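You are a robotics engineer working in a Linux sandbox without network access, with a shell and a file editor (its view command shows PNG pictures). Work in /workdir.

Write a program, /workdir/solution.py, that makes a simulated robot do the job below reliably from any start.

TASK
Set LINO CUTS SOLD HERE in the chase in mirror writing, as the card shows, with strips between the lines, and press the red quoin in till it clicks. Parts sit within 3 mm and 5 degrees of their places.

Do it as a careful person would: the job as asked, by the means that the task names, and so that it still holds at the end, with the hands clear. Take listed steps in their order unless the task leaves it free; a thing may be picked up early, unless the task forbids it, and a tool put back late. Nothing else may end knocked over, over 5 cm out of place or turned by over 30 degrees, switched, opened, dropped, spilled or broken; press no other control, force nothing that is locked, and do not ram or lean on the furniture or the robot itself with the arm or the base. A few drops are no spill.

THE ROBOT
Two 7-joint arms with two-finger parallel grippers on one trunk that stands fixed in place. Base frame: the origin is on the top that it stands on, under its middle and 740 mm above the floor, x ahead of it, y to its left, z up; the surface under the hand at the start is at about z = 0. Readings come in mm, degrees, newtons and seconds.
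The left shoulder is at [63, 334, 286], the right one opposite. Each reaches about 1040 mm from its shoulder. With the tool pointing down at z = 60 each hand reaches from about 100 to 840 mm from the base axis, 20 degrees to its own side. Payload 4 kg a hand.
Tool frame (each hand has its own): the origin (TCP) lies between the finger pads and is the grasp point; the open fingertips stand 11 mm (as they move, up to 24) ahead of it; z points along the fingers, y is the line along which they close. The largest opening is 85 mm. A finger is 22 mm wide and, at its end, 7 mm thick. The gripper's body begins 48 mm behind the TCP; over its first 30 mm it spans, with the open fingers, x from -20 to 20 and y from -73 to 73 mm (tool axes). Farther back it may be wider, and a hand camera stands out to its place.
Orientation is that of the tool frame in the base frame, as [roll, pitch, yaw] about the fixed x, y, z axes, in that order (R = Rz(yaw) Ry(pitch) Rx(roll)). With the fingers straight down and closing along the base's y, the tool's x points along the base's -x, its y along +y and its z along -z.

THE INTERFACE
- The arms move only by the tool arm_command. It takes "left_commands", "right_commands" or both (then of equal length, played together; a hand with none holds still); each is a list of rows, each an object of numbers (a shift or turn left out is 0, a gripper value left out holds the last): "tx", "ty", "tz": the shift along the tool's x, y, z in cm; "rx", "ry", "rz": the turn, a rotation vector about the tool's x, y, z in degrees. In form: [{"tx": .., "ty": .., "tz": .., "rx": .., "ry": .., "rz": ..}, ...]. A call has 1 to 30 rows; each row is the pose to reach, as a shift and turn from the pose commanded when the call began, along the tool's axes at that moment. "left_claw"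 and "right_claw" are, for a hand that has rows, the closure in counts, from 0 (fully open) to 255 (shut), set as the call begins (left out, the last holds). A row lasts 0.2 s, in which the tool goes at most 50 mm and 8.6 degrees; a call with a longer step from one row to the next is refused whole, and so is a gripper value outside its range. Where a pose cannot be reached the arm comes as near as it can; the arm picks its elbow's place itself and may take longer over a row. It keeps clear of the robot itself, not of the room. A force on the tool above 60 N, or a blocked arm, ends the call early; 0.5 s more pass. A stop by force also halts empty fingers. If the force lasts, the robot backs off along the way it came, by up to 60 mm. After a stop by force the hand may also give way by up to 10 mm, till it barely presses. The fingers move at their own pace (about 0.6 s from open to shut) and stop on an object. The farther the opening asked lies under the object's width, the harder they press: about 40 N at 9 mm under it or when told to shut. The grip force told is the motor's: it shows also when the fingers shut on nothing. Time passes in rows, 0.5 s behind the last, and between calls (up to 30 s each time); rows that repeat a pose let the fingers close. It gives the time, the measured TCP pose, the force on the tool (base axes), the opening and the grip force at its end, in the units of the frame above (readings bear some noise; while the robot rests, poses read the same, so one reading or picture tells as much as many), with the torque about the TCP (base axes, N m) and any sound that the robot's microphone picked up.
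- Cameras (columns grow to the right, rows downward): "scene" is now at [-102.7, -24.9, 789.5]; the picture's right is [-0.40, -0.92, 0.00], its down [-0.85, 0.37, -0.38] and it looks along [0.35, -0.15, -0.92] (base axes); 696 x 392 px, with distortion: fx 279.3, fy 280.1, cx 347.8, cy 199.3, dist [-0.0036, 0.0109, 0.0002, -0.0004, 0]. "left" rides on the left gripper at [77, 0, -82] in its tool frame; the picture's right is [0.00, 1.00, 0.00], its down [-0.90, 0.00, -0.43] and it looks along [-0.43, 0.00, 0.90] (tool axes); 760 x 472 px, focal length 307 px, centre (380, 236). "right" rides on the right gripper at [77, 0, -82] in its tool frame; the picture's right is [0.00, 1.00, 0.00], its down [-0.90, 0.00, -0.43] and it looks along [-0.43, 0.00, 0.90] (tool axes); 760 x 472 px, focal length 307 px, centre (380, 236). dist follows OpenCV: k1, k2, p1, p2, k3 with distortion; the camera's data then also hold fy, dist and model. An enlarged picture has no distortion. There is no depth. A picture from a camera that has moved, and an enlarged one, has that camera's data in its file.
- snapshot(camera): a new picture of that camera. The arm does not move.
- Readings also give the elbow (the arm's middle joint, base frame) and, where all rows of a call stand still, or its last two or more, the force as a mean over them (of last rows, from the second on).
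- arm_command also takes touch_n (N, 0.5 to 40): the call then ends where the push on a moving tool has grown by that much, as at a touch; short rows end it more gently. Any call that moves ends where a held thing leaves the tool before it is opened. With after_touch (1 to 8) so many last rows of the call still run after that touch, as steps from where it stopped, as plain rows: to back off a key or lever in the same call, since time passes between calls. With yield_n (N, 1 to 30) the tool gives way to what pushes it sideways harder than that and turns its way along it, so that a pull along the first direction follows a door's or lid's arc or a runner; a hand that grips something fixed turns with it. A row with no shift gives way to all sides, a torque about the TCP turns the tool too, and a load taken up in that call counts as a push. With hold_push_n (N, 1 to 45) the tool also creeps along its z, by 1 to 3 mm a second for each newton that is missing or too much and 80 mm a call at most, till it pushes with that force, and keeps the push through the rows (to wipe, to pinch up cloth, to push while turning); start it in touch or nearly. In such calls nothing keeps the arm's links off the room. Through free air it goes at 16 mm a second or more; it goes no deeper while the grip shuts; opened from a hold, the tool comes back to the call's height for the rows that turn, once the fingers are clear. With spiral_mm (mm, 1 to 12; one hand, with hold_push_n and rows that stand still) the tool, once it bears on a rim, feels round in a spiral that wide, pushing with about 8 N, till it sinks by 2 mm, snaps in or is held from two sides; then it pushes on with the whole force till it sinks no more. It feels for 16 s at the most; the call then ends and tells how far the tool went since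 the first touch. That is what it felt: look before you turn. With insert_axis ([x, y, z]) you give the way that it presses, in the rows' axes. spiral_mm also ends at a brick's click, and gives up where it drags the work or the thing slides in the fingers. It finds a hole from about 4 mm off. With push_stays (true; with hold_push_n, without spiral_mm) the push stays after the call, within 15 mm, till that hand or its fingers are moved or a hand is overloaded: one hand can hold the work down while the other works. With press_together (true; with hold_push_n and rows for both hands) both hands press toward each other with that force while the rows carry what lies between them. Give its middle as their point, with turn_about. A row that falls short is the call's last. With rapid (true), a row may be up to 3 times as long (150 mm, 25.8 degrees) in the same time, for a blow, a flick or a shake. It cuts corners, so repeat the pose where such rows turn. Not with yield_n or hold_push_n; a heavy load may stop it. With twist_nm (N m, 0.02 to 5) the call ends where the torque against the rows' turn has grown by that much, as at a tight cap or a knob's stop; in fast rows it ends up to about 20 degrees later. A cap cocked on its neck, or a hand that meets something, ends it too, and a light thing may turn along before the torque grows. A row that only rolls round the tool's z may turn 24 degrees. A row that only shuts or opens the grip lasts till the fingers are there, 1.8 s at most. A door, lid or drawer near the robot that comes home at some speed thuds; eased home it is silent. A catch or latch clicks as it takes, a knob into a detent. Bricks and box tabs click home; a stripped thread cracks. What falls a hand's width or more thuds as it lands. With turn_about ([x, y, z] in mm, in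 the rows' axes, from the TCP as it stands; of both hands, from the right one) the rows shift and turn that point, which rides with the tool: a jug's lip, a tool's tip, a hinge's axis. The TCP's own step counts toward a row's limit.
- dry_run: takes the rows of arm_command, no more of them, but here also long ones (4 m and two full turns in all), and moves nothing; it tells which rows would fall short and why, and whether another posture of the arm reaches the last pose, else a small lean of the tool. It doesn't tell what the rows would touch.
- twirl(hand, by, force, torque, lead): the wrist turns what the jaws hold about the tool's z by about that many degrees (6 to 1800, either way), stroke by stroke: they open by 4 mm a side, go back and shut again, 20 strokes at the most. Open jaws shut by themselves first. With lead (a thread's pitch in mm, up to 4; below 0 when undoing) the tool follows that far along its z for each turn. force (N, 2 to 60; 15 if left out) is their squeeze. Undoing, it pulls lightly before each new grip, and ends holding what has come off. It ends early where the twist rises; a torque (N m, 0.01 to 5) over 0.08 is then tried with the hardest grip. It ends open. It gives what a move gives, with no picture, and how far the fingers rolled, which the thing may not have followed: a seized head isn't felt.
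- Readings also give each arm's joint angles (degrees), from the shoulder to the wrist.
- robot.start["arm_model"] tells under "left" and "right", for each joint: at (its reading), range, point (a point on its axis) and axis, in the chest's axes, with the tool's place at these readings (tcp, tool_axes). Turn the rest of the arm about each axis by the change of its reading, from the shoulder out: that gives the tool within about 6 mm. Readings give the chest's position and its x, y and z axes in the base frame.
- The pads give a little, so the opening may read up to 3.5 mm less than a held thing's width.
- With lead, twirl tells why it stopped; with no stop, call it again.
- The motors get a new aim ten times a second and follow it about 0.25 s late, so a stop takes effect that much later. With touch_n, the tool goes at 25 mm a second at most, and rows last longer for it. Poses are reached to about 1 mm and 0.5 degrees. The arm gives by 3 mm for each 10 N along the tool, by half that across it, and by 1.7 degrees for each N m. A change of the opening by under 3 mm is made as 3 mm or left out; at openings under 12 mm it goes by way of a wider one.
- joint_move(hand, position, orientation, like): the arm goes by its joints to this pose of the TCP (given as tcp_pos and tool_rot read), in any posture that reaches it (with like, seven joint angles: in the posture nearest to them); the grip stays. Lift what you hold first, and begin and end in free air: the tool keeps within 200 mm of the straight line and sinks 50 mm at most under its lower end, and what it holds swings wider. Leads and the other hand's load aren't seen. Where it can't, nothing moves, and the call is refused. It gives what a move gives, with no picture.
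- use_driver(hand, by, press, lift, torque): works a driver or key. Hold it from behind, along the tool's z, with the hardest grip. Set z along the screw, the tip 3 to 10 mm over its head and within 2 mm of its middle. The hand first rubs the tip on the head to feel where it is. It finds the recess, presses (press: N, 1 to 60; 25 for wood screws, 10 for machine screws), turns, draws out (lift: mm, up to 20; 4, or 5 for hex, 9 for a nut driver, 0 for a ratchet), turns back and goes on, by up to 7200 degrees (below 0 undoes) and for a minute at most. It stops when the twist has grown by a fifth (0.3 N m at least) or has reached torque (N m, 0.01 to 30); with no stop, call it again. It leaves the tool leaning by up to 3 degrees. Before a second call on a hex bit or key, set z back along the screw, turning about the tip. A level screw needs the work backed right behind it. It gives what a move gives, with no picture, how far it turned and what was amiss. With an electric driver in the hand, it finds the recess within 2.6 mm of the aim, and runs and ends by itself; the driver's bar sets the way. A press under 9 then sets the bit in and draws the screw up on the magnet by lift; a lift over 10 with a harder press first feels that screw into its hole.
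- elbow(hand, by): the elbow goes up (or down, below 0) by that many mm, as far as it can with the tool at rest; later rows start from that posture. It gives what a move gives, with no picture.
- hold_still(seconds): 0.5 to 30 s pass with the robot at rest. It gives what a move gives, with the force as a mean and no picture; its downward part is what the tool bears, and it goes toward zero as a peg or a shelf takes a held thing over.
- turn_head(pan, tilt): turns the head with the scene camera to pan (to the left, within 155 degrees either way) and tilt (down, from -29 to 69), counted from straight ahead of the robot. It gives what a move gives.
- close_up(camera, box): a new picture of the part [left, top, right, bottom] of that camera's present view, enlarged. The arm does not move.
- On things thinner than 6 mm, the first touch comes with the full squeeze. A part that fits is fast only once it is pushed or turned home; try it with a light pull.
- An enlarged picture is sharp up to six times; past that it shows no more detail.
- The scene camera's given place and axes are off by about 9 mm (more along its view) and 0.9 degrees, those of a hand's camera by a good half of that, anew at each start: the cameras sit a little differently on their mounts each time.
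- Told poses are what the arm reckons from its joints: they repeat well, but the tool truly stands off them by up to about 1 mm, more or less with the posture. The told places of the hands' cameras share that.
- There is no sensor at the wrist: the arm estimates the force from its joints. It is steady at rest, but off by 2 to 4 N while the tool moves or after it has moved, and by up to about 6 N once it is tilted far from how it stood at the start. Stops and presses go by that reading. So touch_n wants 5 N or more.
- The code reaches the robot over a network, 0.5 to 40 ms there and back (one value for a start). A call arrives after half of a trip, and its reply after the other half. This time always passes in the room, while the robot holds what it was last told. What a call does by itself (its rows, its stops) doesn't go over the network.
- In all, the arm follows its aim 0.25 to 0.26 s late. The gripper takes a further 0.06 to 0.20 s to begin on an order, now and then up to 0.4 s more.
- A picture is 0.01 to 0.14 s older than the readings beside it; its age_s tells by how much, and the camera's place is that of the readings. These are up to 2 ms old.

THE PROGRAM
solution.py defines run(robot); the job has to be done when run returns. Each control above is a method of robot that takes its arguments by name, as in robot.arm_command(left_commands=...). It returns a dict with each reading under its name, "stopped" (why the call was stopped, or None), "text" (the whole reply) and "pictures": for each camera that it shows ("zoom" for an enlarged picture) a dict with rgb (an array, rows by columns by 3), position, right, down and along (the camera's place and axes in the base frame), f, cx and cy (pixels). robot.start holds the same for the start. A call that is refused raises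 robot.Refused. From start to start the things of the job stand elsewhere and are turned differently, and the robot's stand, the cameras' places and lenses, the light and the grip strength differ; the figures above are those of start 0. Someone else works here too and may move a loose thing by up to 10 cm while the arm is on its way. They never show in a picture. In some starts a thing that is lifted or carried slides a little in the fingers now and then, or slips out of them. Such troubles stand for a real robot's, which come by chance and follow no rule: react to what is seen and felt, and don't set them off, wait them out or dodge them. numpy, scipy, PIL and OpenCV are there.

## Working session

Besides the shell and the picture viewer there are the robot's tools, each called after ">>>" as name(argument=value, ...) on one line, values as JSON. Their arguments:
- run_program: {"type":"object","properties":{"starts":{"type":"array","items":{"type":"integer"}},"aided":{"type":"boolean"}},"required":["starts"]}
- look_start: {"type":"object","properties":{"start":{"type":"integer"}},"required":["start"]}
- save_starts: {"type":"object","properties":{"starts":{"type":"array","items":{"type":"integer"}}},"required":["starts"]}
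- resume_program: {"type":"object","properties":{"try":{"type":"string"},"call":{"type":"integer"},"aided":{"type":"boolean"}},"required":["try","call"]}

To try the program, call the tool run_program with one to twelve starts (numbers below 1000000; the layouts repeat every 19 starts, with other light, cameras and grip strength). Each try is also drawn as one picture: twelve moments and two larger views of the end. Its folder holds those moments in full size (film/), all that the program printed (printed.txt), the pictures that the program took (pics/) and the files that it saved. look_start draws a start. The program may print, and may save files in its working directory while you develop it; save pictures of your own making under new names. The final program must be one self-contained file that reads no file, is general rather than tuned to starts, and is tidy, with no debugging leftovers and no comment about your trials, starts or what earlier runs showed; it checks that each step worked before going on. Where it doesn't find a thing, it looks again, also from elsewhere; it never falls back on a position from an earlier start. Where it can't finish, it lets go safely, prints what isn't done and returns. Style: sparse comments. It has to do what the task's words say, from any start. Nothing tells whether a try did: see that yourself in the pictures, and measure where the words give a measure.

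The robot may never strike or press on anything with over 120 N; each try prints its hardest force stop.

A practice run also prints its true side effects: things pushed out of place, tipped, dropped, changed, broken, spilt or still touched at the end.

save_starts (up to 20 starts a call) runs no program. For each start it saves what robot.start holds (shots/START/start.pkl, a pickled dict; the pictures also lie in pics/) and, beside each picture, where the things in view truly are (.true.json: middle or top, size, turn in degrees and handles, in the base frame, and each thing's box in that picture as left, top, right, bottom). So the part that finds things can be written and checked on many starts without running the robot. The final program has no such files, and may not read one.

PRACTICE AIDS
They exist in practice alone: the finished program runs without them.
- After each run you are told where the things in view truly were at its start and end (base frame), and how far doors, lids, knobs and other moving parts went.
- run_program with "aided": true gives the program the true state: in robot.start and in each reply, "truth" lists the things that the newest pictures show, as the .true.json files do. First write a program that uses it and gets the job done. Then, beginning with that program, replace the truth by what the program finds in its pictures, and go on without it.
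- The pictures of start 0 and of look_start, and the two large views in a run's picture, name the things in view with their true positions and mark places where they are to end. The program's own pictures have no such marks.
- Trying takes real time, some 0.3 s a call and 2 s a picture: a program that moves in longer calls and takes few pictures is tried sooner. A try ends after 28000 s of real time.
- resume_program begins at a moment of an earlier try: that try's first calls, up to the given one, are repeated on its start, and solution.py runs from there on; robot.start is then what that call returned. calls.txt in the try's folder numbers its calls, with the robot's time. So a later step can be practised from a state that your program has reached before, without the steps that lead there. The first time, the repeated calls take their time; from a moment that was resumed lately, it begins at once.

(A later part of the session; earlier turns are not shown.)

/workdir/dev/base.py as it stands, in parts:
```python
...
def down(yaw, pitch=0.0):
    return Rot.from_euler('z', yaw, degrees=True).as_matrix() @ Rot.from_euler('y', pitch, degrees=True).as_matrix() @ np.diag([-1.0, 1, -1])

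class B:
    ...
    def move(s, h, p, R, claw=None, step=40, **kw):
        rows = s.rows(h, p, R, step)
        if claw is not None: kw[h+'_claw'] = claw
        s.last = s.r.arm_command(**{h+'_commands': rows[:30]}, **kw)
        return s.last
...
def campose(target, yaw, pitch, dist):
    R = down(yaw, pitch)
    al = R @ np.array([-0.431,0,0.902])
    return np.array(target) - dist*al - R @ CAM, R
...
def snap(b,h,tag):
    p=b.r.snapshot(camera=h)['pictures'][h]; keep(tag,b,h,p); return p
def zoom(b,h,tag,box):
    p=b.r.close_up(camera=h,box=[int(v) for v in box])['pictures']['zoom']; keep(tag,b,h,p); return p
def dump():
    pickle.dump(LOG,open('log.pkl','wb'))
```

View /workdir/pics/a.png

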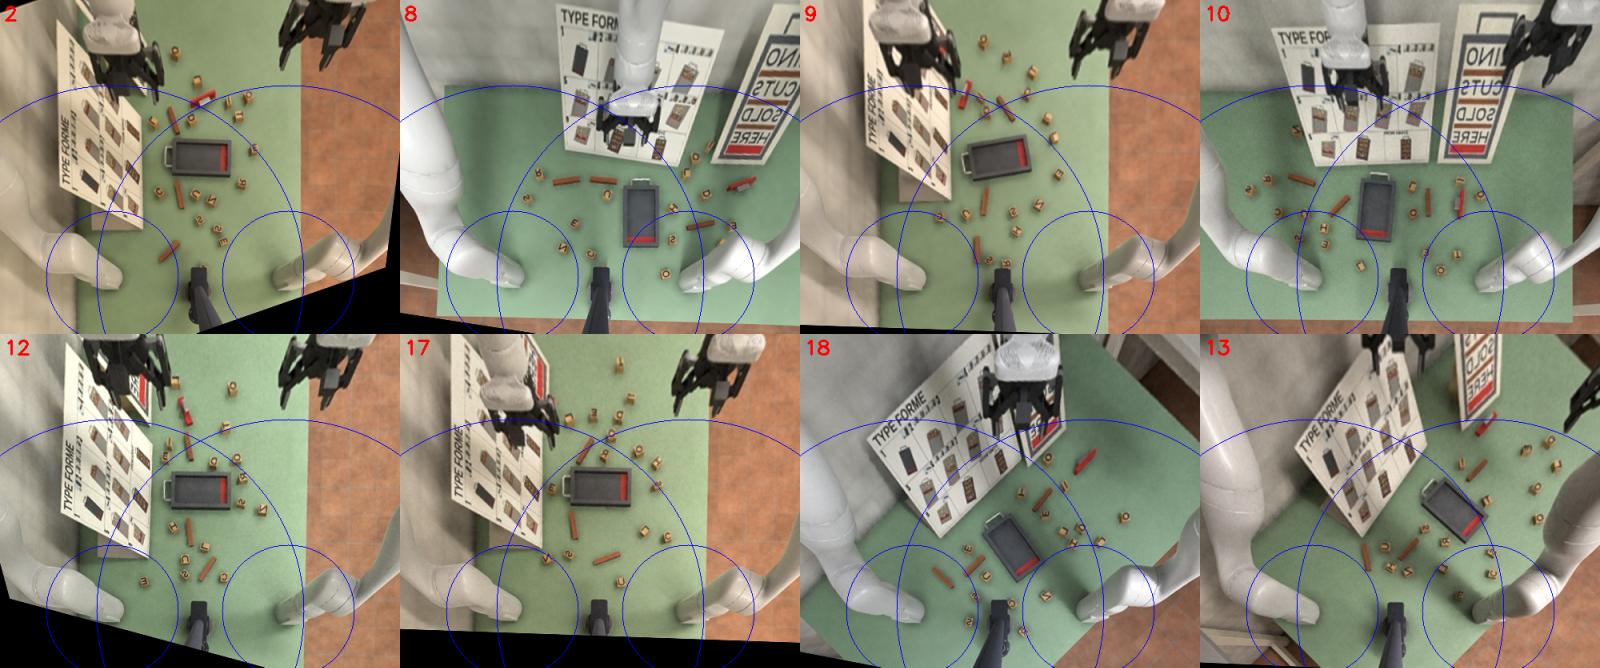

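```bash
cd /workdir; python3 - <<'EOF'
import json,numpy as np,pickle
from scipy.optimize import least_squares
np.set_printoptions(suppress=True,precision=1,linewidth=200)
for n,uv in (('005',[(103,21),(571,46),(527,364),(126,336)]),('006',[(263,18),(497,46),(373,380),(179,349)])):
    c=json.load(open(f'runs/003_start6/pics/{n}_zoom.json'))
    def res(x):
        cx,cy,yaw,w,h,lean=x; a=np.radians(yaw); l=np.radians(lean)
        b=np.array([np.cos(a),np.sin(a),0]); t=np.array([-b[1],b[0],0]); u=b*np.sin(l)+[0,0,np.cos(l)]
        C=np.array([cx,cy,3]); P=np.array([C+t*w/2+u*h,C-t*w/2+u*h,C-t*w/2,C+t*w/2]); d=P-c['position']; z=d@c['along']
        return (np.c_[c['f']*(d@c['right'])/z+c['cx'],c['f']*(d@c['down'])/z+c['cy']]-uv).ravel()
    r=least_squares(res,[500,0,0,300,300,30]); print(r.x,r.fun)
from scipy.spatial.transform import Rotation as Rot
for s in (0,1,2,6):
  d=pickle.load(open(f'shots/{s}/start.pkl','rb'))
  for h in('left','right'):
    m=d['arm_model'][h]; P=np.array(m['point']);A=np.array(m['axis']);A/=np.linalg.norm(A,axis=1)[:,None];q=np.radians(m['at'])
    R=np.eye(3);t=np.zeros(3); P0=[];A0=[]
    for i in range(7):
        p=R@P[i]+t;a=R@A[i];P0.append(p);A0.append(a)
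        Q=Rot.from_rotvec(-a*q[i]).as_matrix(); R=Q@R;t=Q@(t-p)+p
    if s<2: print(h,np.array(P0).tolist() and np.round(P0,1).tolist(),np.round(A0,2).tolist(),R@m['tcp']+t,np.round(R@np.array(m['tool_axes']).T,2).tolist())
EOF
```

```text
[535.7 170.7   6.2 414.9 298.3  29.7] [-0.1 -0.3 -0.2  0.3  0.2 -0.1  0.1  0.1]
[ 507.7 -242.8    0.   199.3  326.1   30.9] [ 0.1 -0.1 -0.1  0.1  0.1 -0.2 -0.2  0.2]
left [[60.0, 330.0, -128.3], [60.0, 335.4, 0.0], [60.0, 341.8, 210.4], [60.0, 335.4, 420.8], [60.0, 329.0, 629.2], [59.9, 328.8, 735.2], [59.9, 328.7, 902.7]] [[0.0, 0.0, -1.0], [-0.0, 1.0, 0.0], [-0.0, -0.0, 1.0], [-0.0, 1.0, 0.0], [-0.0, -0.0, 1.0], [-0.0, 1.0, 0.0], [-0.0, -0.0, 1.0]] [  59.8  328.7 1044.7] [[-1.0, 0.0, -0.0], [-0.0, -1.0, -0.0], [-0.0, -0.0, 1.0]]
right [[60.0, -330.0, -128.3], [60.0, -335.3, 0.0], [60.0, -341.8, 210.4], [59.9, -335.4, 420.8], [59.9, -329.0, 629.2], [59.9, -328.8, 735.2], [60.0, -328.7, 902.7]] [[0.0, 0.0, 1.0], [-0.0, 1.0, 0.0], [0.0, -0.0, -1.0], [-0.0, 1.0, 0.0], [-0.0, 0.0, -1.0], [-0.0, 1.0, -0.0], [0.0, 0.0, -1.0]] [  60.  -328.7 1044.7] [[-1.0, 0.0, -0.0], [-0.0, -1.0, -0.0], [-0.0, -0.0, 1.0]]
left [[60.0, 330.0, -128.3], [60.0, 335.3, 0.0], [60.0, 341.8, 210.4], [60.0, 335.4, 420.7], [60.0, 329.0, 629.1], [60.0, 328.9, 735.1], [60.0, 328.7, 902.5]] [[0.0, 0.0, -1.0], [0.0, 1.0, 0.0], [-0.0, 0.0, 1.0], [-0.0, 1.0, 0.0], [-0.0, 0.0, 1.0], [0.0, 1.0, 0.0], [-0.0, -0.0, 1.0]] [  60.   328.7 1044.6] [[-1.0, -0.0, -0.0], [0.0, -1.0, -0.0], [-0.0, -0.0, 1.0]]
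right [[60.0, -330.0, -128.3], [60.0, -335.4, 0.0], [60.0, -341.8, 210.4], [60.0, -335.3, 420.8], [60.1, -329.0, 629.2], [60.1, -328.8, 735.2], [60.2, -328.6, 902.6]] [[0.0, 0.0, 1.0], [-0.0, 1.0, 0.0], [-0.0, -0.0, -1.0], [-0.0, 1.0, -0.0], [-0.0, -0.0, -1.0], [0.0, 1.0, 0.0], [-0.0, 0.0, -1.0]] [  60.2 -328.6 1044.7] [[-1.0, -0.0, 0.0], [0.0, -1.0, -0.0], [0.0, -0.0, 1.0]]
```

View /workdir/runs/005_start6/film.png

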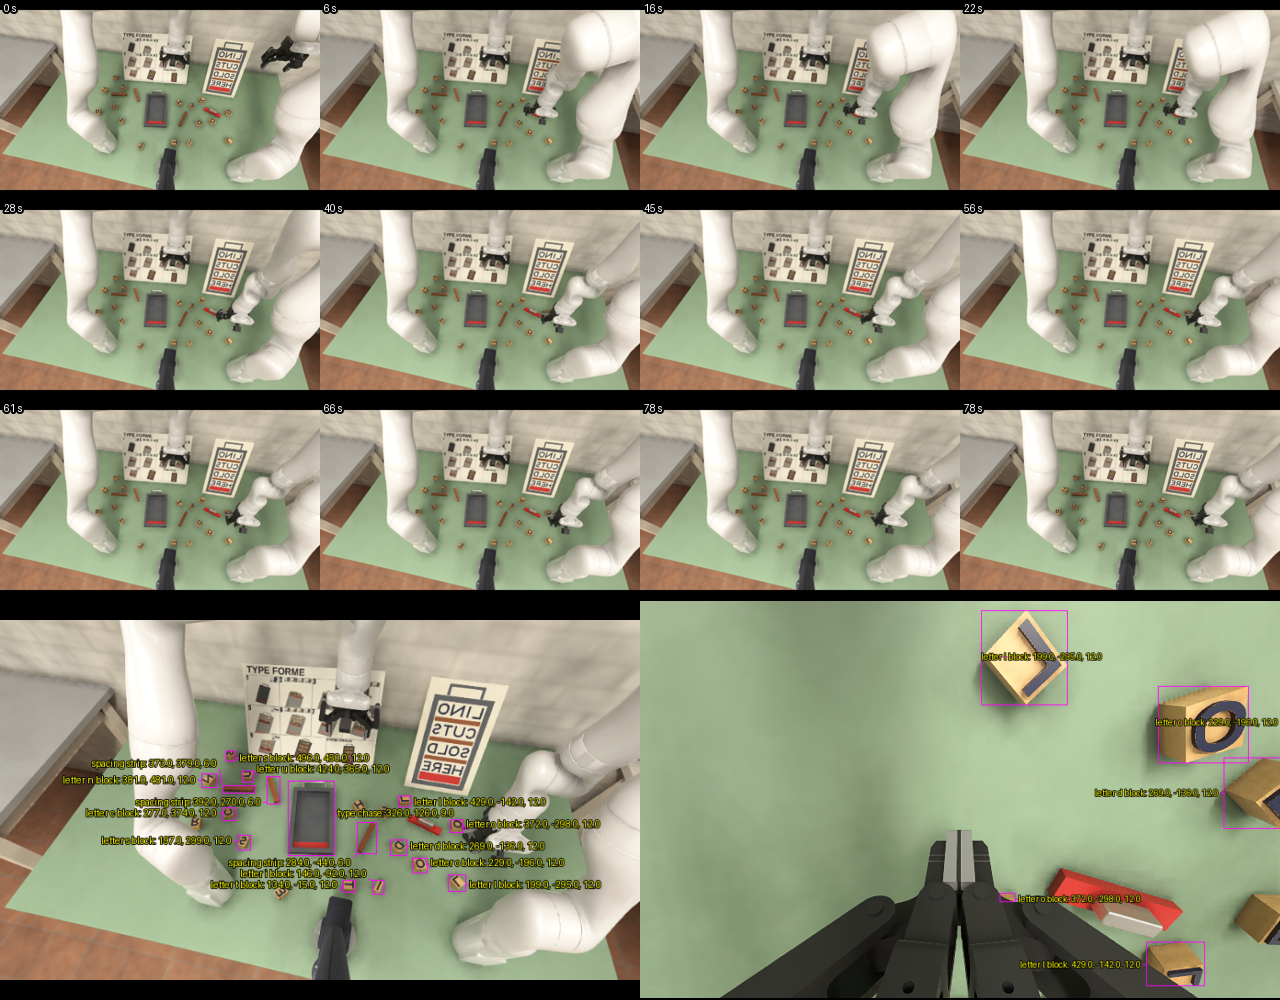

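```bash
cd /workdir; cat dev/base.py > solution.py; cat >> solution.py <<'EOF'
def run(robot):
    b = B(robot); h='left'
    def pr(tag):
        r=b.last; print(tag,r['clock'],r[h+'_tcp_pos'],r[h+'_tool_rot'],r[h+'_contact_force'],r[h+'_finger_gap'],r['stopped'],r[h+'_joint angles'])
    def cmd(tag,rows,**kw):
        b.last=robot.arm_command(**{h+'_commands':rows},**kw); pr(tag)
    def go(p,R,claw=None,**kw):
        b.move(h,p,R,claw,**kw); pr('go')
    go([420,250,200],down(60))
    go([420,250,200],down(150)); b.last=robot.elbow(hand=h,by=300); pr('elbow')
    go([420,250,200],down(240)); go([420,250,200],down(320)); go([420,250,200],down(170)); go([420,250,200],down(20));go([420,250,200],down(150))
    go([400,-100,200],down(150));go([330,500,200],down(150))
    p,R=campose([245,478,23],180,25.5,170); go(p+[0,0,60],R); snap(b,h,'findr')
    p,R=campose([245,478,23],0,25.5,170)
    b.last=robot.joint_move(hand=h,position=[300,478,150],orientation=[180,0,-90]); pr('jm')
    p,R=campose([245,478,23],90,25.5,190); go(p,R); zoom(b,h,'r',[280,176,480,296])
    go([450,200,150],down(90))
    h='right'
    go([400,-200,200],down(-90))
    for name,(x,y) in dict(e=(375,-80),h=(385,-12)).items():
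        p,R=campose([x,y,23],-90,25.5,170); go(p,R); zoom(b,h,name,[300,186,460,286])
    go([420,-400,80],down(-90))
    for claw in (0,120,165,210,255):
        go([420,-400,30 if claw else 18],down(-90),claw); cmd('w',[{},{},{}])
        cmd('touch%d'%claw,[{'tz':.1*k} for k in range(1,16)],touch_n=8)
        b.last=robot.hold_still(seconds=.5); pr('  hold')
        cmd('up',[{'tz':-.1}]);cmd('up',[{'tz':-.1}]);cmd('up',[{'tz':-1}])
    print(b.last['text'][-400:])
    go([400,-250,200],down(-90),165)
    go([400,-150,250],down(180))
    h='left'
    go([400,200,260],down(90)); go([400,130,230],down(90)@Rot.from_euler('y',-60,degrees=True).as_matrix()); snap(b,h,'side')
    h='right'
    go([400,-150,250],down(-90)); snap(b,'left','side')
    h='left'
    go([400,200,260],down(90))
    # push on the chase's inner side wall
    go([300,140,60],down(100),255); go([300,140,34],down(100))
    c,s=np.cos(np.radians(9.75)),np.sin(np.radians(9.75))
    for v in (30,38,40,41,42,43,45):
        go([310-s*v,123.25+c*v,34],down(99.75))
    go([310,150,34],down(99.75)); go([310,150,100],down(99.75))
    dump()
EOF
```

```text
(no output)
```

>>> run_program(starts=[6])

```text
start 6: the program ran to its end; ended at 111 s after 76 calls; force stops 0; side effects: none; picture: runs/006_start6/film.png
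truly, at the start (base frame, mm): type chase middle [326.0, 126.0, 9.0], turned -80.0 degrees; letter l block middle [199.0, -295.0, 12.0], turned 135.0 degrees; letter i block middle [146.0, -92.0, 12.0], turned -107.0 degrees; letter n block middle [381.0, 481.0, 12.0], turned 161.0 degrees; letter o block middle [297.0, -207.0, 12.0], turned 112.0 degrees; spacing strip middle [392.0, 270.0, 6.0], turned -150.0 degrees; letter c block middle [277.0, 374.0, 12.0], turned -151.0 degrees; letter u block middle [424.0, 365.0, 12.0], turned 12.0 degrees; letter t block middle [134.0, -15.0, 12.0], turned -172.0 degrees; letter s block middle [496.0, 450.0, 12.0], turned 18.0 degrees; spacing strip middle [373.0, 379.0, 6.0], turned -81.0 degrees; letter s block middle [197.0, 299.0, 12.0], turned -95.0 degrees; letter o block middle [372.0, -298.0, 12.0], turned 4.0 degrees; letter l block middle [429.0, -142.0, 12.0], turned -169.0 degrees; letter d block middle [269.0, -136.0, 12.0], turned -37.0 degrees; spacing strip middle [284.0, -44.0, 6.0], turned -17.0 degrees
truly, at the end (base frame, mm): type chase middle [326.0, 131.0, 9.0], turned -80.0 degrees; letter l block middle [199.0, -295.0, 12.0], turned 135.0 degrees; letter i block middle [146.0, -92.0, 12.0], turned -107.0 degrees; letter n block middle [381.0, 481.0, 12.0], turned 161.0 degrees; letter o block middle [297.0, -207.0, 12.0], turned 112.0 degrees; spacing strip middle [392.0, 270.0, 6.0], turned -150.0 degrees; letter c block middle [277.0, 374.0, 12.0], turned -151.0 degrees; letter u block middle [424.0, 365.0, 12.0], turned 12.0 degrees; letter t block middle [134.0, -15.0, 12.0], turned -172.0 degrees; letter s block middle [496.0, 450.0, 12.0], turned 18.0 degrees; spacing strip middle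 [373.0, 379.0, 6.0], turned -81.0 degrees; letter s block middle [197.0, 299.0, 12.0], turned -95.0 degrees; letter o block middle [372.0, -298.0, 12.0], turned 4.0 degrees; letter l block middle [429.0, -142.0, 12.0], turned -169.0 degrees; letter d block middle [269.0, -136.0, 12.0], turned -37.0 degrees; spacing strip middle [284.0, -44.0, 6.0], turned -17.0 degrees
-80.7, 117.5, -175.2]
e: [-1.3, 0.1, -0.6]
right_torque: [-0.02, -0.15, -0.15]
right_finger_gap: 0.0
right_gripper_force: 27.6
right_joint angles: [33.8, 97.1, 117.6, 124.4, -80.7, 117.5, -175.2]
right_elbow: [413.9, -109.9, 227.9]
right joints allow a turn about the tool's z of: [0.0, -360.0]
chest position: [-0.0, 0.0, 285.8]
chest axes: [[1.0, 0.0, 0.0], [0.0, 1.0, 0.0], [0.0, 0.0, 1.0]]
head pan, tilt: [11.2, 58.6]
go 93.6 [411.2, -383.3, 62.2] [179.2, -0.7, 94.0] [-0.4, -0.2, -1.4] 30.0 None [34.7, 96.1, 118.5, 124.7, -79.0, 117.6, -175.2]
go 94.4 [411.1, -382.4, 63.4] [179.2, -0.7, 94.0] [-0.6, 0.2, -0.5] 30.0 None [34.9, 96.0, 118.7, 124.7, -78.8, 117.6, -175.2]
go 96.4 [401.0, 200.0, 259.3] [179.8, 0.0, -89.9] [-1.2, 0.2, -0.3] 85.2 None [20.0, 10.9, -0.7, 103.5, 0.1, 65.7, 69.2]
go 98.6 [399.9, 134.1, 233.4] [-179.1, 56.0, -89.4] [-3.3, 1.7, 1.0] 85.2 None [54.7, 45.8, 2.9, 77.5, 30.0, 103.4, 32.3]
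go 99.3 [410.4, -382.2, 63.3] [179.2, -0.7, 94.0] [-0.9, -0.2, -0.6] 30.0 None [34.9, 95.9, 118.6, 124.8, -78.7, 117.6, -175.1]
go 101.3 [400.1, 199.4, 260.1] [179.7, 0.0, -90.2] [-0.5, -0.7, 0.1] 85.2 None [18.9, 10.9, -2.1, 103.4, 0.3, 66.0, 69.1]
go 103.0 [300.1, 140.6, 58.9] [-179.7, 0.1, -80.1] [-0.2, 0.5, 0.4] 0.0 None [36.5, 27.0, -2.4, 131.6, 3.8, 21.4, 37.9]
go 103.9 [300.3, 139.6, 34.5] [179.8, 0.0, -79.6] [0.0, -0.4, 0.9] 0.0 None [36.2, 31.3, -2.4, 132.2, 3.8, 16.7, 37.7]
go 104.7 [304.3, 153.2, 34.6] [179.7, 0.0, -80.5] [-1.2, 0.2, -0.8] 0.0 None [33.2, 31.2, -2.9, 133.0, 4.9, 16.1, 40.1]
go 105.4 [304.2, 160.6, 33.9] [-179.8, 0.0, -80.2] [-1.4, 0.1, -0.5] 0.0 None [33.0, 30.9, -2.3, 134.2, 5.4, 14.8, 40.1]
go 106.1 [303.7, 161.9, 33.3] [-179.8, 0.0, -80.2] [-0.8, -0.9, -1.0] 0.0 None [32.7, 30.9, -2.4, 134.5, 5.4, 14.4, 40.2]
go 107.0 [303.5, 162.0, 34.1] [179.9, 0.0, -80.3] [-1.0, -4.8, -1.1] 0.0 None [32.0, 30.9, -2.9, 134.2, 5.3, 15.1, 40.6]
go 107.8 [303.4, 162.2, 34.2] [-180.0, -0.6, -80.4] [-0.1, -9.0, 0.1] 0.0 None [31.3, 30.7, -3.4, 134.8, 5.3, 14.1, 41.0]
go 108.5 [303.4, 164.4, 34.9] [-179.7, -0.6, -80.2] [-0.6, -13.0, 0.9] 0.0 None [31.5, 30.5, -3.0, 135.1, 5.5, 13.9, 40.8]
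go 109.2 [303.3, 167.2, 35.1] [-179.9, 0.0, -80.5] [0.6, -13.0, 2.8] 0.0 None [31.5, 30.5, -2.8, 134.9, 5.8, 14.7, 41.0]
go 110.0 [307.2, 156.8, 31.6] [179.5, 1.1, -79.8] [0.2, 0.3, 0.8] 0.0 None [35.0, 31.8, -0.2, 132.3, 1.9, 17.1, 42.8]
go 110.9 [309.0, 149.6, 100.4] [-179.9, 0.0, -80.3] [-0.7, 0.2, -1.4] 0.0 None [34.4, 20.4, -1.8, 128.9, 1.4, 30.6, 43.0]
```

```bash
cd /workdir/runs/006_start6; head -22 printed.txt | cut -c1-170
```

```text
go 2.2 [420.0, 250.7, 200.3] [-179.9, -0.2, -119.9] [-0.5, -1.2, -0.2] 85.2 None [8.6, 15.6, -4.3, 109.7, 1.2, 54.7, 106.5]
go 5.1 [420.5, 249.9, 200.4] [-179.8, 0.2, -30.1] [-1.8, -0.1, 0.2] 85.2 None [23.7, 15.5, 14.0, 110.1, -4.3, 55.0, 22.3]
elbow 5.9 [420.6, 250.0, 200.4] [-179.8, 0.1, -30.2] [-1.8, -0.1, 0.2] 85.2 None [23.7, 15.5, 13.9, 110.1, -4.3, 55.0, 22.4]
go 8.9 [419.5, 250.1, 199.9] [179.9, 0.1, 59.9] [0.0, 0.1, 0.1] 85.2 None [36.2, 16.2, 30.2, 110.9, -10.0, 55.3, -61.2]
go 11.6 [420.4, 248.8, 199.9] [179.9, 0.0, 140.6] [-0.2, -1.1, -1.0] 85.2 None [51.2, 19.6, 50.3, 111.1, -17.7, 57.3, -133.4]
go 15.9 [419.5, 250.6, 200.0] [180.0, 0.3, -10.5] [-1.0, -0.6, 0.5] 85.2 None [24.5, 15.6, 15.3, 110.1, -5.0, 55.2, 3.6]
go 20.3 [419.9, 250.8, 200.0] [-179.8, 0.3, -160.0] [-1.5, -0.4, -0.5] 85.2 None [1.9, 15.9, -12.8, 109.9, 4.3, 54.3, 143.3]
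go 24.2 [420.4, 249.8, 199.1] [179.7, 0.3, -30.0] [-1.2, -1.2, 0.3] 85.2 None [21.8, 15.7, 12.0, 109.9, -4.2, 55.1, 22.2]
go 26.7 [399.4, -100.5, 198.7] [-179.8, 0.1, -29.9] [-0.7, 0.6, -0.1] 85.2 None [55.0, 37.3, 6.0, 73.6, -3.7, 69.5, -18.9]
go 30.6 [330.8, 500.3, 200.1] [-180.0, 0.0, -29.9] [-0.3, -0.7, -0.8] 85.2 None [-3.8, 10.1, 33.3, 118.7, -6.9, 53.1, 70.7]
go 32.9 [242.5, 483.6, 159.9] [-178.6, -19.3, -8.3] [0.1, 0.3, 0.6] 85.2 None [-44.6, -1.2, 19.1, 145.2, -33.5, 33.0, 99.6]
jm 35.2 [300.4, 477.7, 149.9] [-179.9, 0.0, -90.1] [-0.9, -0.1, -0.2] 85.2 None [-23.3, 10.5, 9.8, 129.3, -2.8, 40.2, 125.2]
go 36.6 [244.2, 511.9, 105.5] [-179.9, -25.8, -89.9] [1.2, -1.0, -0.8] 85.2 None [-57.2, 28.9, 4.0, 120.2, -17.5, 55.1, 164.0]
go 39.9 [449.9, 200.6, 148.1] [179.9, 0.4, -89.9] [-0.7, -0.6, 1.1] 85.2 None [19.1, 25.0, 0.9, 106.8, 0.0, 48.4, 71.7]
go 42.3 [420.1, -260.6, 234.7] [-180.0, 0.3, 118.8] [0.3, -2.4, -0.1] 85.2 None [55.7, 73.2, 127.5, 107.9, -59.1, 117.4, -175.4]
go 43.0 [418.9, -259.8, 233.0] [179.8, -0.2, 118.8] [0.1, -2.6, 0.1] 85.2 None [55.7, 73.1, 127.2, 108.4, -59.2, 117.4, -175.2]
go 43.8 [417.9, -258.1, 230.4] [179.6, -0.7, 118.3] [-0.2, -1.8, -0.2] 85.2 None [55.7, 73.2, 127.0, 108.7, -59.4, 117.6, -175.6]
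go 45.4 [418.1, -370.4, 113.1] [179.7, -0.2, 96.7] [-0.8, 1.0, -0.1] 85.2 None [36.9, 89.4, 122.3, 120.5, -72.0, 117.4, -175.3]
go 46.1 [417.1, -377.8, 92.2] [179.8, -0.2, 95.7] [0.5, 0.5, 0.7] 85.2 None [35.8, 92.2, 120.9, 121.8, -74.8, 117.4, -175.3]
w 47.3 [417.0, -377.5, 92.2] [179.7, -0.2, 95.7] [0.5, 0.5, 0.7] 85.2 None [35.8, 92.2, 120.9, 121.9, -74.8, 117.3, -175.3]
touch0 50.8 [416.8, -377.7, 77.1] [179.7, -0.2, 95.7] [-0.2, 0.0, 0.8] 85.2 None [35.9, 94.3, 119.7, 122.7, -77.0, 117.4, -175.5]
  hold 51.8 [416.8, -377.7, 77.2] [179.7, -0.2, 95.7] [-0.2, 0.1, 0.9] 85.2 None [35.9, 94.3, 119.7, 122.8, -77.0, 117.4, -175.5]
```

```bash
cd /workdir; cat > dev/gl.py <<'EOF'
import pickle,cv2,numpy as np
L=pickle.load(open('/workdir/runs/004_start6/log.pkl','rb'))+[l for l in pickle.load(open('/workdir/runs/006_start6/log.pkl','rb')) if l['tag']=='r']
yaws=dict(n=161,c=-151,u=12,s=-95,l=135,i=-107,t=-172,o=112,d=-37)
def ortho(p,c,yaw,z,half,res):
    a=np.radians(yaw); g=np.arange(-half+res/2,half,res); X,Y=np.meshgrid(g,-g)
    P=np.dstack([c[0]+X*np.cos(a)-Y*np.sin(a),c[1]+X*np.sin(a)+Y*np.cos(a),z+0*X]); d=P-p['position']; zz=d@p['along']
    return cv2.remap(p['rgb'],(p['f']*(d@p['right'])/zz+p['cx']-.5).astype('f4'),(p['f']*(d@p['down'])/zz+p['cy']-.5).astype('f4'),cv2.INTER_LINEAR)
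out=[];G={}
for l in L:
    if len(l['tag'])!=1: continue
    p=l['pic']; c=p['position']+p['along']*(20-p['position'][2])/p['along'][2]
    im=ortho(p,c,0,20,50,.1).astype(int); m=((im[...,0]-im[...,1])>5).astype('u1')
    cs=cv2.findContours(cv2.morphologyEx(m,cv2.MORPH_OPEN,np.ones((3,3))),cv2.RETR_EXTERNAL,cv2.CHAIN_APPROX_NONE)[0]; cs=min([k for k in cs if len(k)>400],key=lambda k:np.hypot(*(k.mean((0,1))-500)))
    (u,v),(w,h),an=cv2.minAreaRect(cs); c=c[:2]+[(u+.5)*.1-50,50-(v+.5)*.1]
    y0=yaws.get(l['tag'],0); yaw=-an+90*np.round((y0+an)/90)
    im=ortho(p,c,yaw,23,50,.1).astype(int); gm=((im[...,2]>im[...,1])&(im[...,2]>im[...,0])).astype('u1')[330:670,330:670]
    ys,xs=np.nonzero(gm)
    print(l['tag'],np.round(c,1),round(yaw,1),'top',round(w*.1,1),round(h*.1,1),'glyph x',np.round([xs.min()*.1-17,xs.max()*.1-16.9],1),'y',np.round([16.9-ys.max()*.1,17-ys.min()*.1],1))
    im=ortho(p,c,yaw,23,17,.1)[:,:,::-1].copy(); G[l['tag']]=gm
    for k in range(-16,17,2):
        for j in range(-16,17,2): cv2.circle(im,(170+10*k,170+10*j),1,(0,0,255) if k%10==0 or j%10==0 else (255,255,255),-1)
    out.append(im)
cv2.imwrite('/workdir/pics/a.png',np.vstack([np.hstack(out[k:k+4]) for k in(0,4,8)]))
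EOF
python3 dev/gl.py
```

```text
n [380.  481.3] 161.0 top 32.3 30.3 glyph x [-13.4  13.3] y [-12.4  12.3]
c [275.7 374.2] -152.0 top 30.3 25.3 glyph x [-9.7  9.8] y [-12.3  12.3]
u [423.3 364.8] 11.7 top 30.3 28.3 glyph x [-11.3  11.4] y [-12.2  12.3]
s [195.9 299. ] -95.9 top 30.3 22.3 glyph x [-8.3  8.3] y [-12.3  12.4]
l [ 200.4 -295.8] 135.0 top 24.3 30.3 glyph x [-9.4  9.5] y [-12.4  12.4]
i [146.8 -92.4] -106.7 top 30.4 16.3 glyph x [-2.1  2.1] y [-12.5  12.4]
t [134.9 -15.8] -171.5 top 30.3 25.4 glyph x [-9.9  9.9] y [-12.4  12.4]
o [ 298.3 -208. ] 112.7 top 28.3 30.3 glyph x [-11.4  11.4] y [-12.3  12.4]
d [ 270.6 -136.3] -36.5 top 26.3 30.3 glyph x [-10.4  10.4] y [-12.4  12.4]
e [376.4 -86.5] -2.6 top 30.0 23.2 glyph x [-12.6  12.3] y [-8.9  8.9]
h [381.8  -8.8] 38.4 top 28.2 30.2 glyph x [-12.4  12.3] y [-11.4  11.4]
r [225.4 456.4] 13.6 top 26.4 31.0 glyph x [-12.5  11.9] y [-10.1  10.3]
```

View /workdir/pics/a.png

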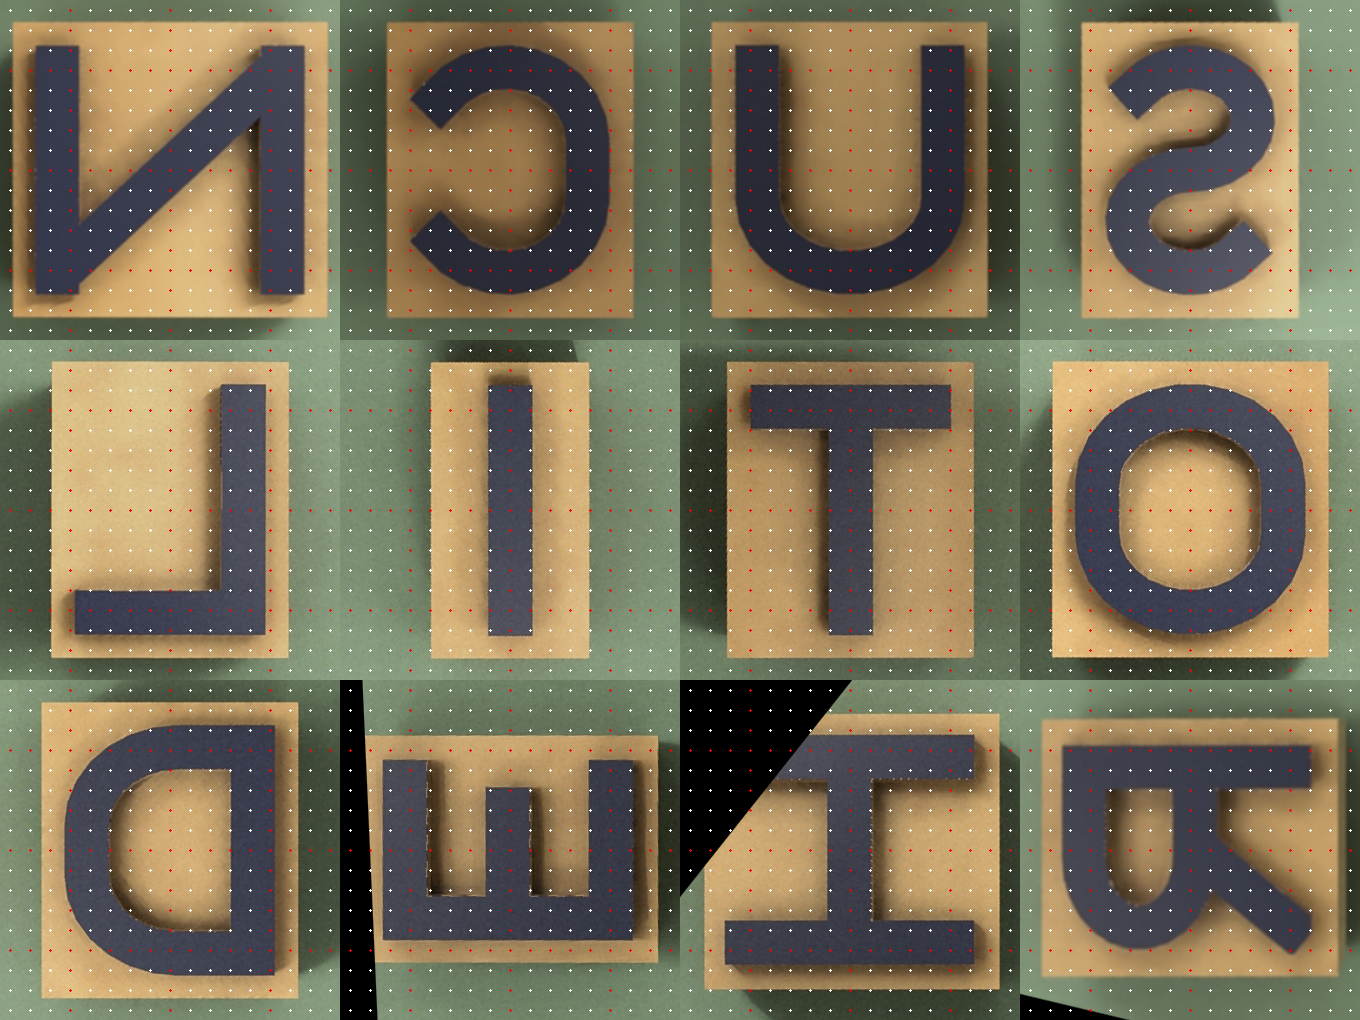

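```bash
cd /workdir; cat > dev/col.py <<'EOF'
import pickle,json,cv2,numpy as np
np.set_printoptions(suppress=True,precision=2,linewidth=200)
S={}
for s in range(19):
    d=pickle.load(open(f'shots/{s}/start.pkl','rb'))
    for c,p in d['pictures'].items():
        im=cv2.GaussianBlur(p['rgb'].astype('f4'),(0,0),.7); R,G,B=im.transpose(2,0,1)
        g=(G>1.06*R)&(G>1.06*B)&(G>35); med=np.median(im[g],0)
        S.setdefault('tableraw',[]).append([np.log(med[0]/med[1]),np.log(med[2]/med[1]),med[1]])
        n=im*np.array([125,160,125])/med; F=np.dstack([np.log((n[...,0]+4)/(n[...,1]+4)),np.log((n[...,2]+4)/(n[...,1]+4)),n[...,1]])
        S.setdefault('table',[]).extend(F[g][::500])
        for t in json.load(open(f'shots/{s}/pics/000_{c}.true.json'))['things']:
            l,tp,r,b=t['box']; f=F[tp:b,l:r].reshape(-1,3)
            if len(f)<300 or c=='scene': continue
            nm=t['name']
            if 'letter' in nm:
                if (f[:,0]>.1).mean()<.15: continue
                S.setdefault('wood',[]).append(np.median(f[f[:,0]>.1],0)); k=f[:,1]>np.percentile(f[:,1],94); S.setdefault('glyph',[]).append(np.median(f[k],0))
            if 'strip' in nm and (f[:,0]>.3).mean()>.1: S.setdefault('strip',[]).append(np.median(f[f[:,0]>.3],0))
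            if 'chase' in nm:
                k=(abs(f[:,0])<.13)&(f[:,1]>-.13); S.setdefault('chase',[]).append(np.median(f[k],0))
                if (f[:,0]>.7).sum()>100: S.setdefault('red',[]).append(np.median(f[f[:,0]>.7],0))
        if c!='scene':
            k=(F[...,2]>200)&(abs(F[...,0])<.15)
            if k.sum()>5000:S.setdefault('paper',[]).append(np.median(F[k],0))
for k,v in S.items(): print(k,len(v),*np.percentile(np.array(v),[1,10,50,90,99],axis=0).T)
print([pickle.load(open(f'shots/{s}/start.pkl','rb'))['pictures']['scene']['dist'][:2] for s in range(8)],[pickle.load(open(f'shots/{s}/start.pkl','rb'))['pictures'][c]['f'] for s in range(6) for c in('scene','left','right')])
EOF
python3 dev/col.py
```

```text
Traceback (most recent call last):
  File "/workdir/dev/col.py", line 13, in <module>
    l,tp,r,b=t['box']; f=F[tp:b,l:r].reshape(-1,3)
             ~^^^^^^^
KeyError: 'box'
```

```bash
cd /workdir; sed -i "s/            l,tp,r,b=t\['box'\]/            if 'box' not in t: continue\n            l,tp,r,b=t['box']/" dev/col.py; python3 dev/col.py
```

```text
tableraw 57 [nan nan nan nan nan] [nan nan nan nan nan] [nan nan nan nan nan]
table 14391 [-0.27 -0.25 -0.24 -0.22 -0.16] [-0.29 -0.26 -0.24 -0.22 -0.18] [ 65.94 124.25 160.05 182.91 204.2 ]
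wood 148 [0.11 0.11 0.12 0.14 0.16] [-0.62 -0.51 -0.45 -0.39 -0.36] [ 71.1   89.83 116.46 155.65 173.5 ]
glyph 148 [-0.24 -0.14 -0.01  0.08  0.14] [-0.26 -0.22  0.04  0.15  0.2 ] [ 35.23  46.21  57.2  117.5  162.42]
strip 60 [0.32 0.34 0.4  0.43 0.45] [-0.5  -0.48 -0.39 -0.31 -0.28] [ 48.33  69.77  87.18 103.23 109.28]
paper 36 [-0.12 -0.08 -0.06 -0.04 -0.04] [-0.13 -0.12 -0.1  -0.09 -0.06] [206.99 212.98 223.03 241.54 264.27]
chase 34 [-0.11 -0.1  -0.09 -0.08 -0.07] [-0.05 -0.04 -0.02  0.    0.01] [ 68.27  74.89  96.26 113.07 151.59]
red 16 [0.72 0.76 0.93 1.05 1.09] [-0.14 -0.14 -0.11 -0.06 -0.06] [39.64 42.45 50.96 64.48 81.19]
[array([-0.  ,  0.01]), array([-0.  ,  0.01]), array([-0.  ,  0.01]), array([-0.  ,  0.01]), array([-0.  ,  0.01]), array([-0.  ,  0.01]), array([-0.  ,  0.01]), array([-0.  ,  0.01])] [279.3, 306.8, 306.8, 304.0, 306.8, 306.8, 320.7, 306.8, 306.8, 267.2, 306.8, 306.8, 291.8, 306.8, 306.8, 276.5, 306.8, 306.8]
numpy/_core/fromnumeric.py:3860: RuntimeWarning: Mean of empty slice.
  return _methods._mean(a, axis=axis, dtype=dtype,
numpy/_core/_methods.py:136: RuntimeWarning: invalid value encountered in divide
  ret = um.true_divide(
```

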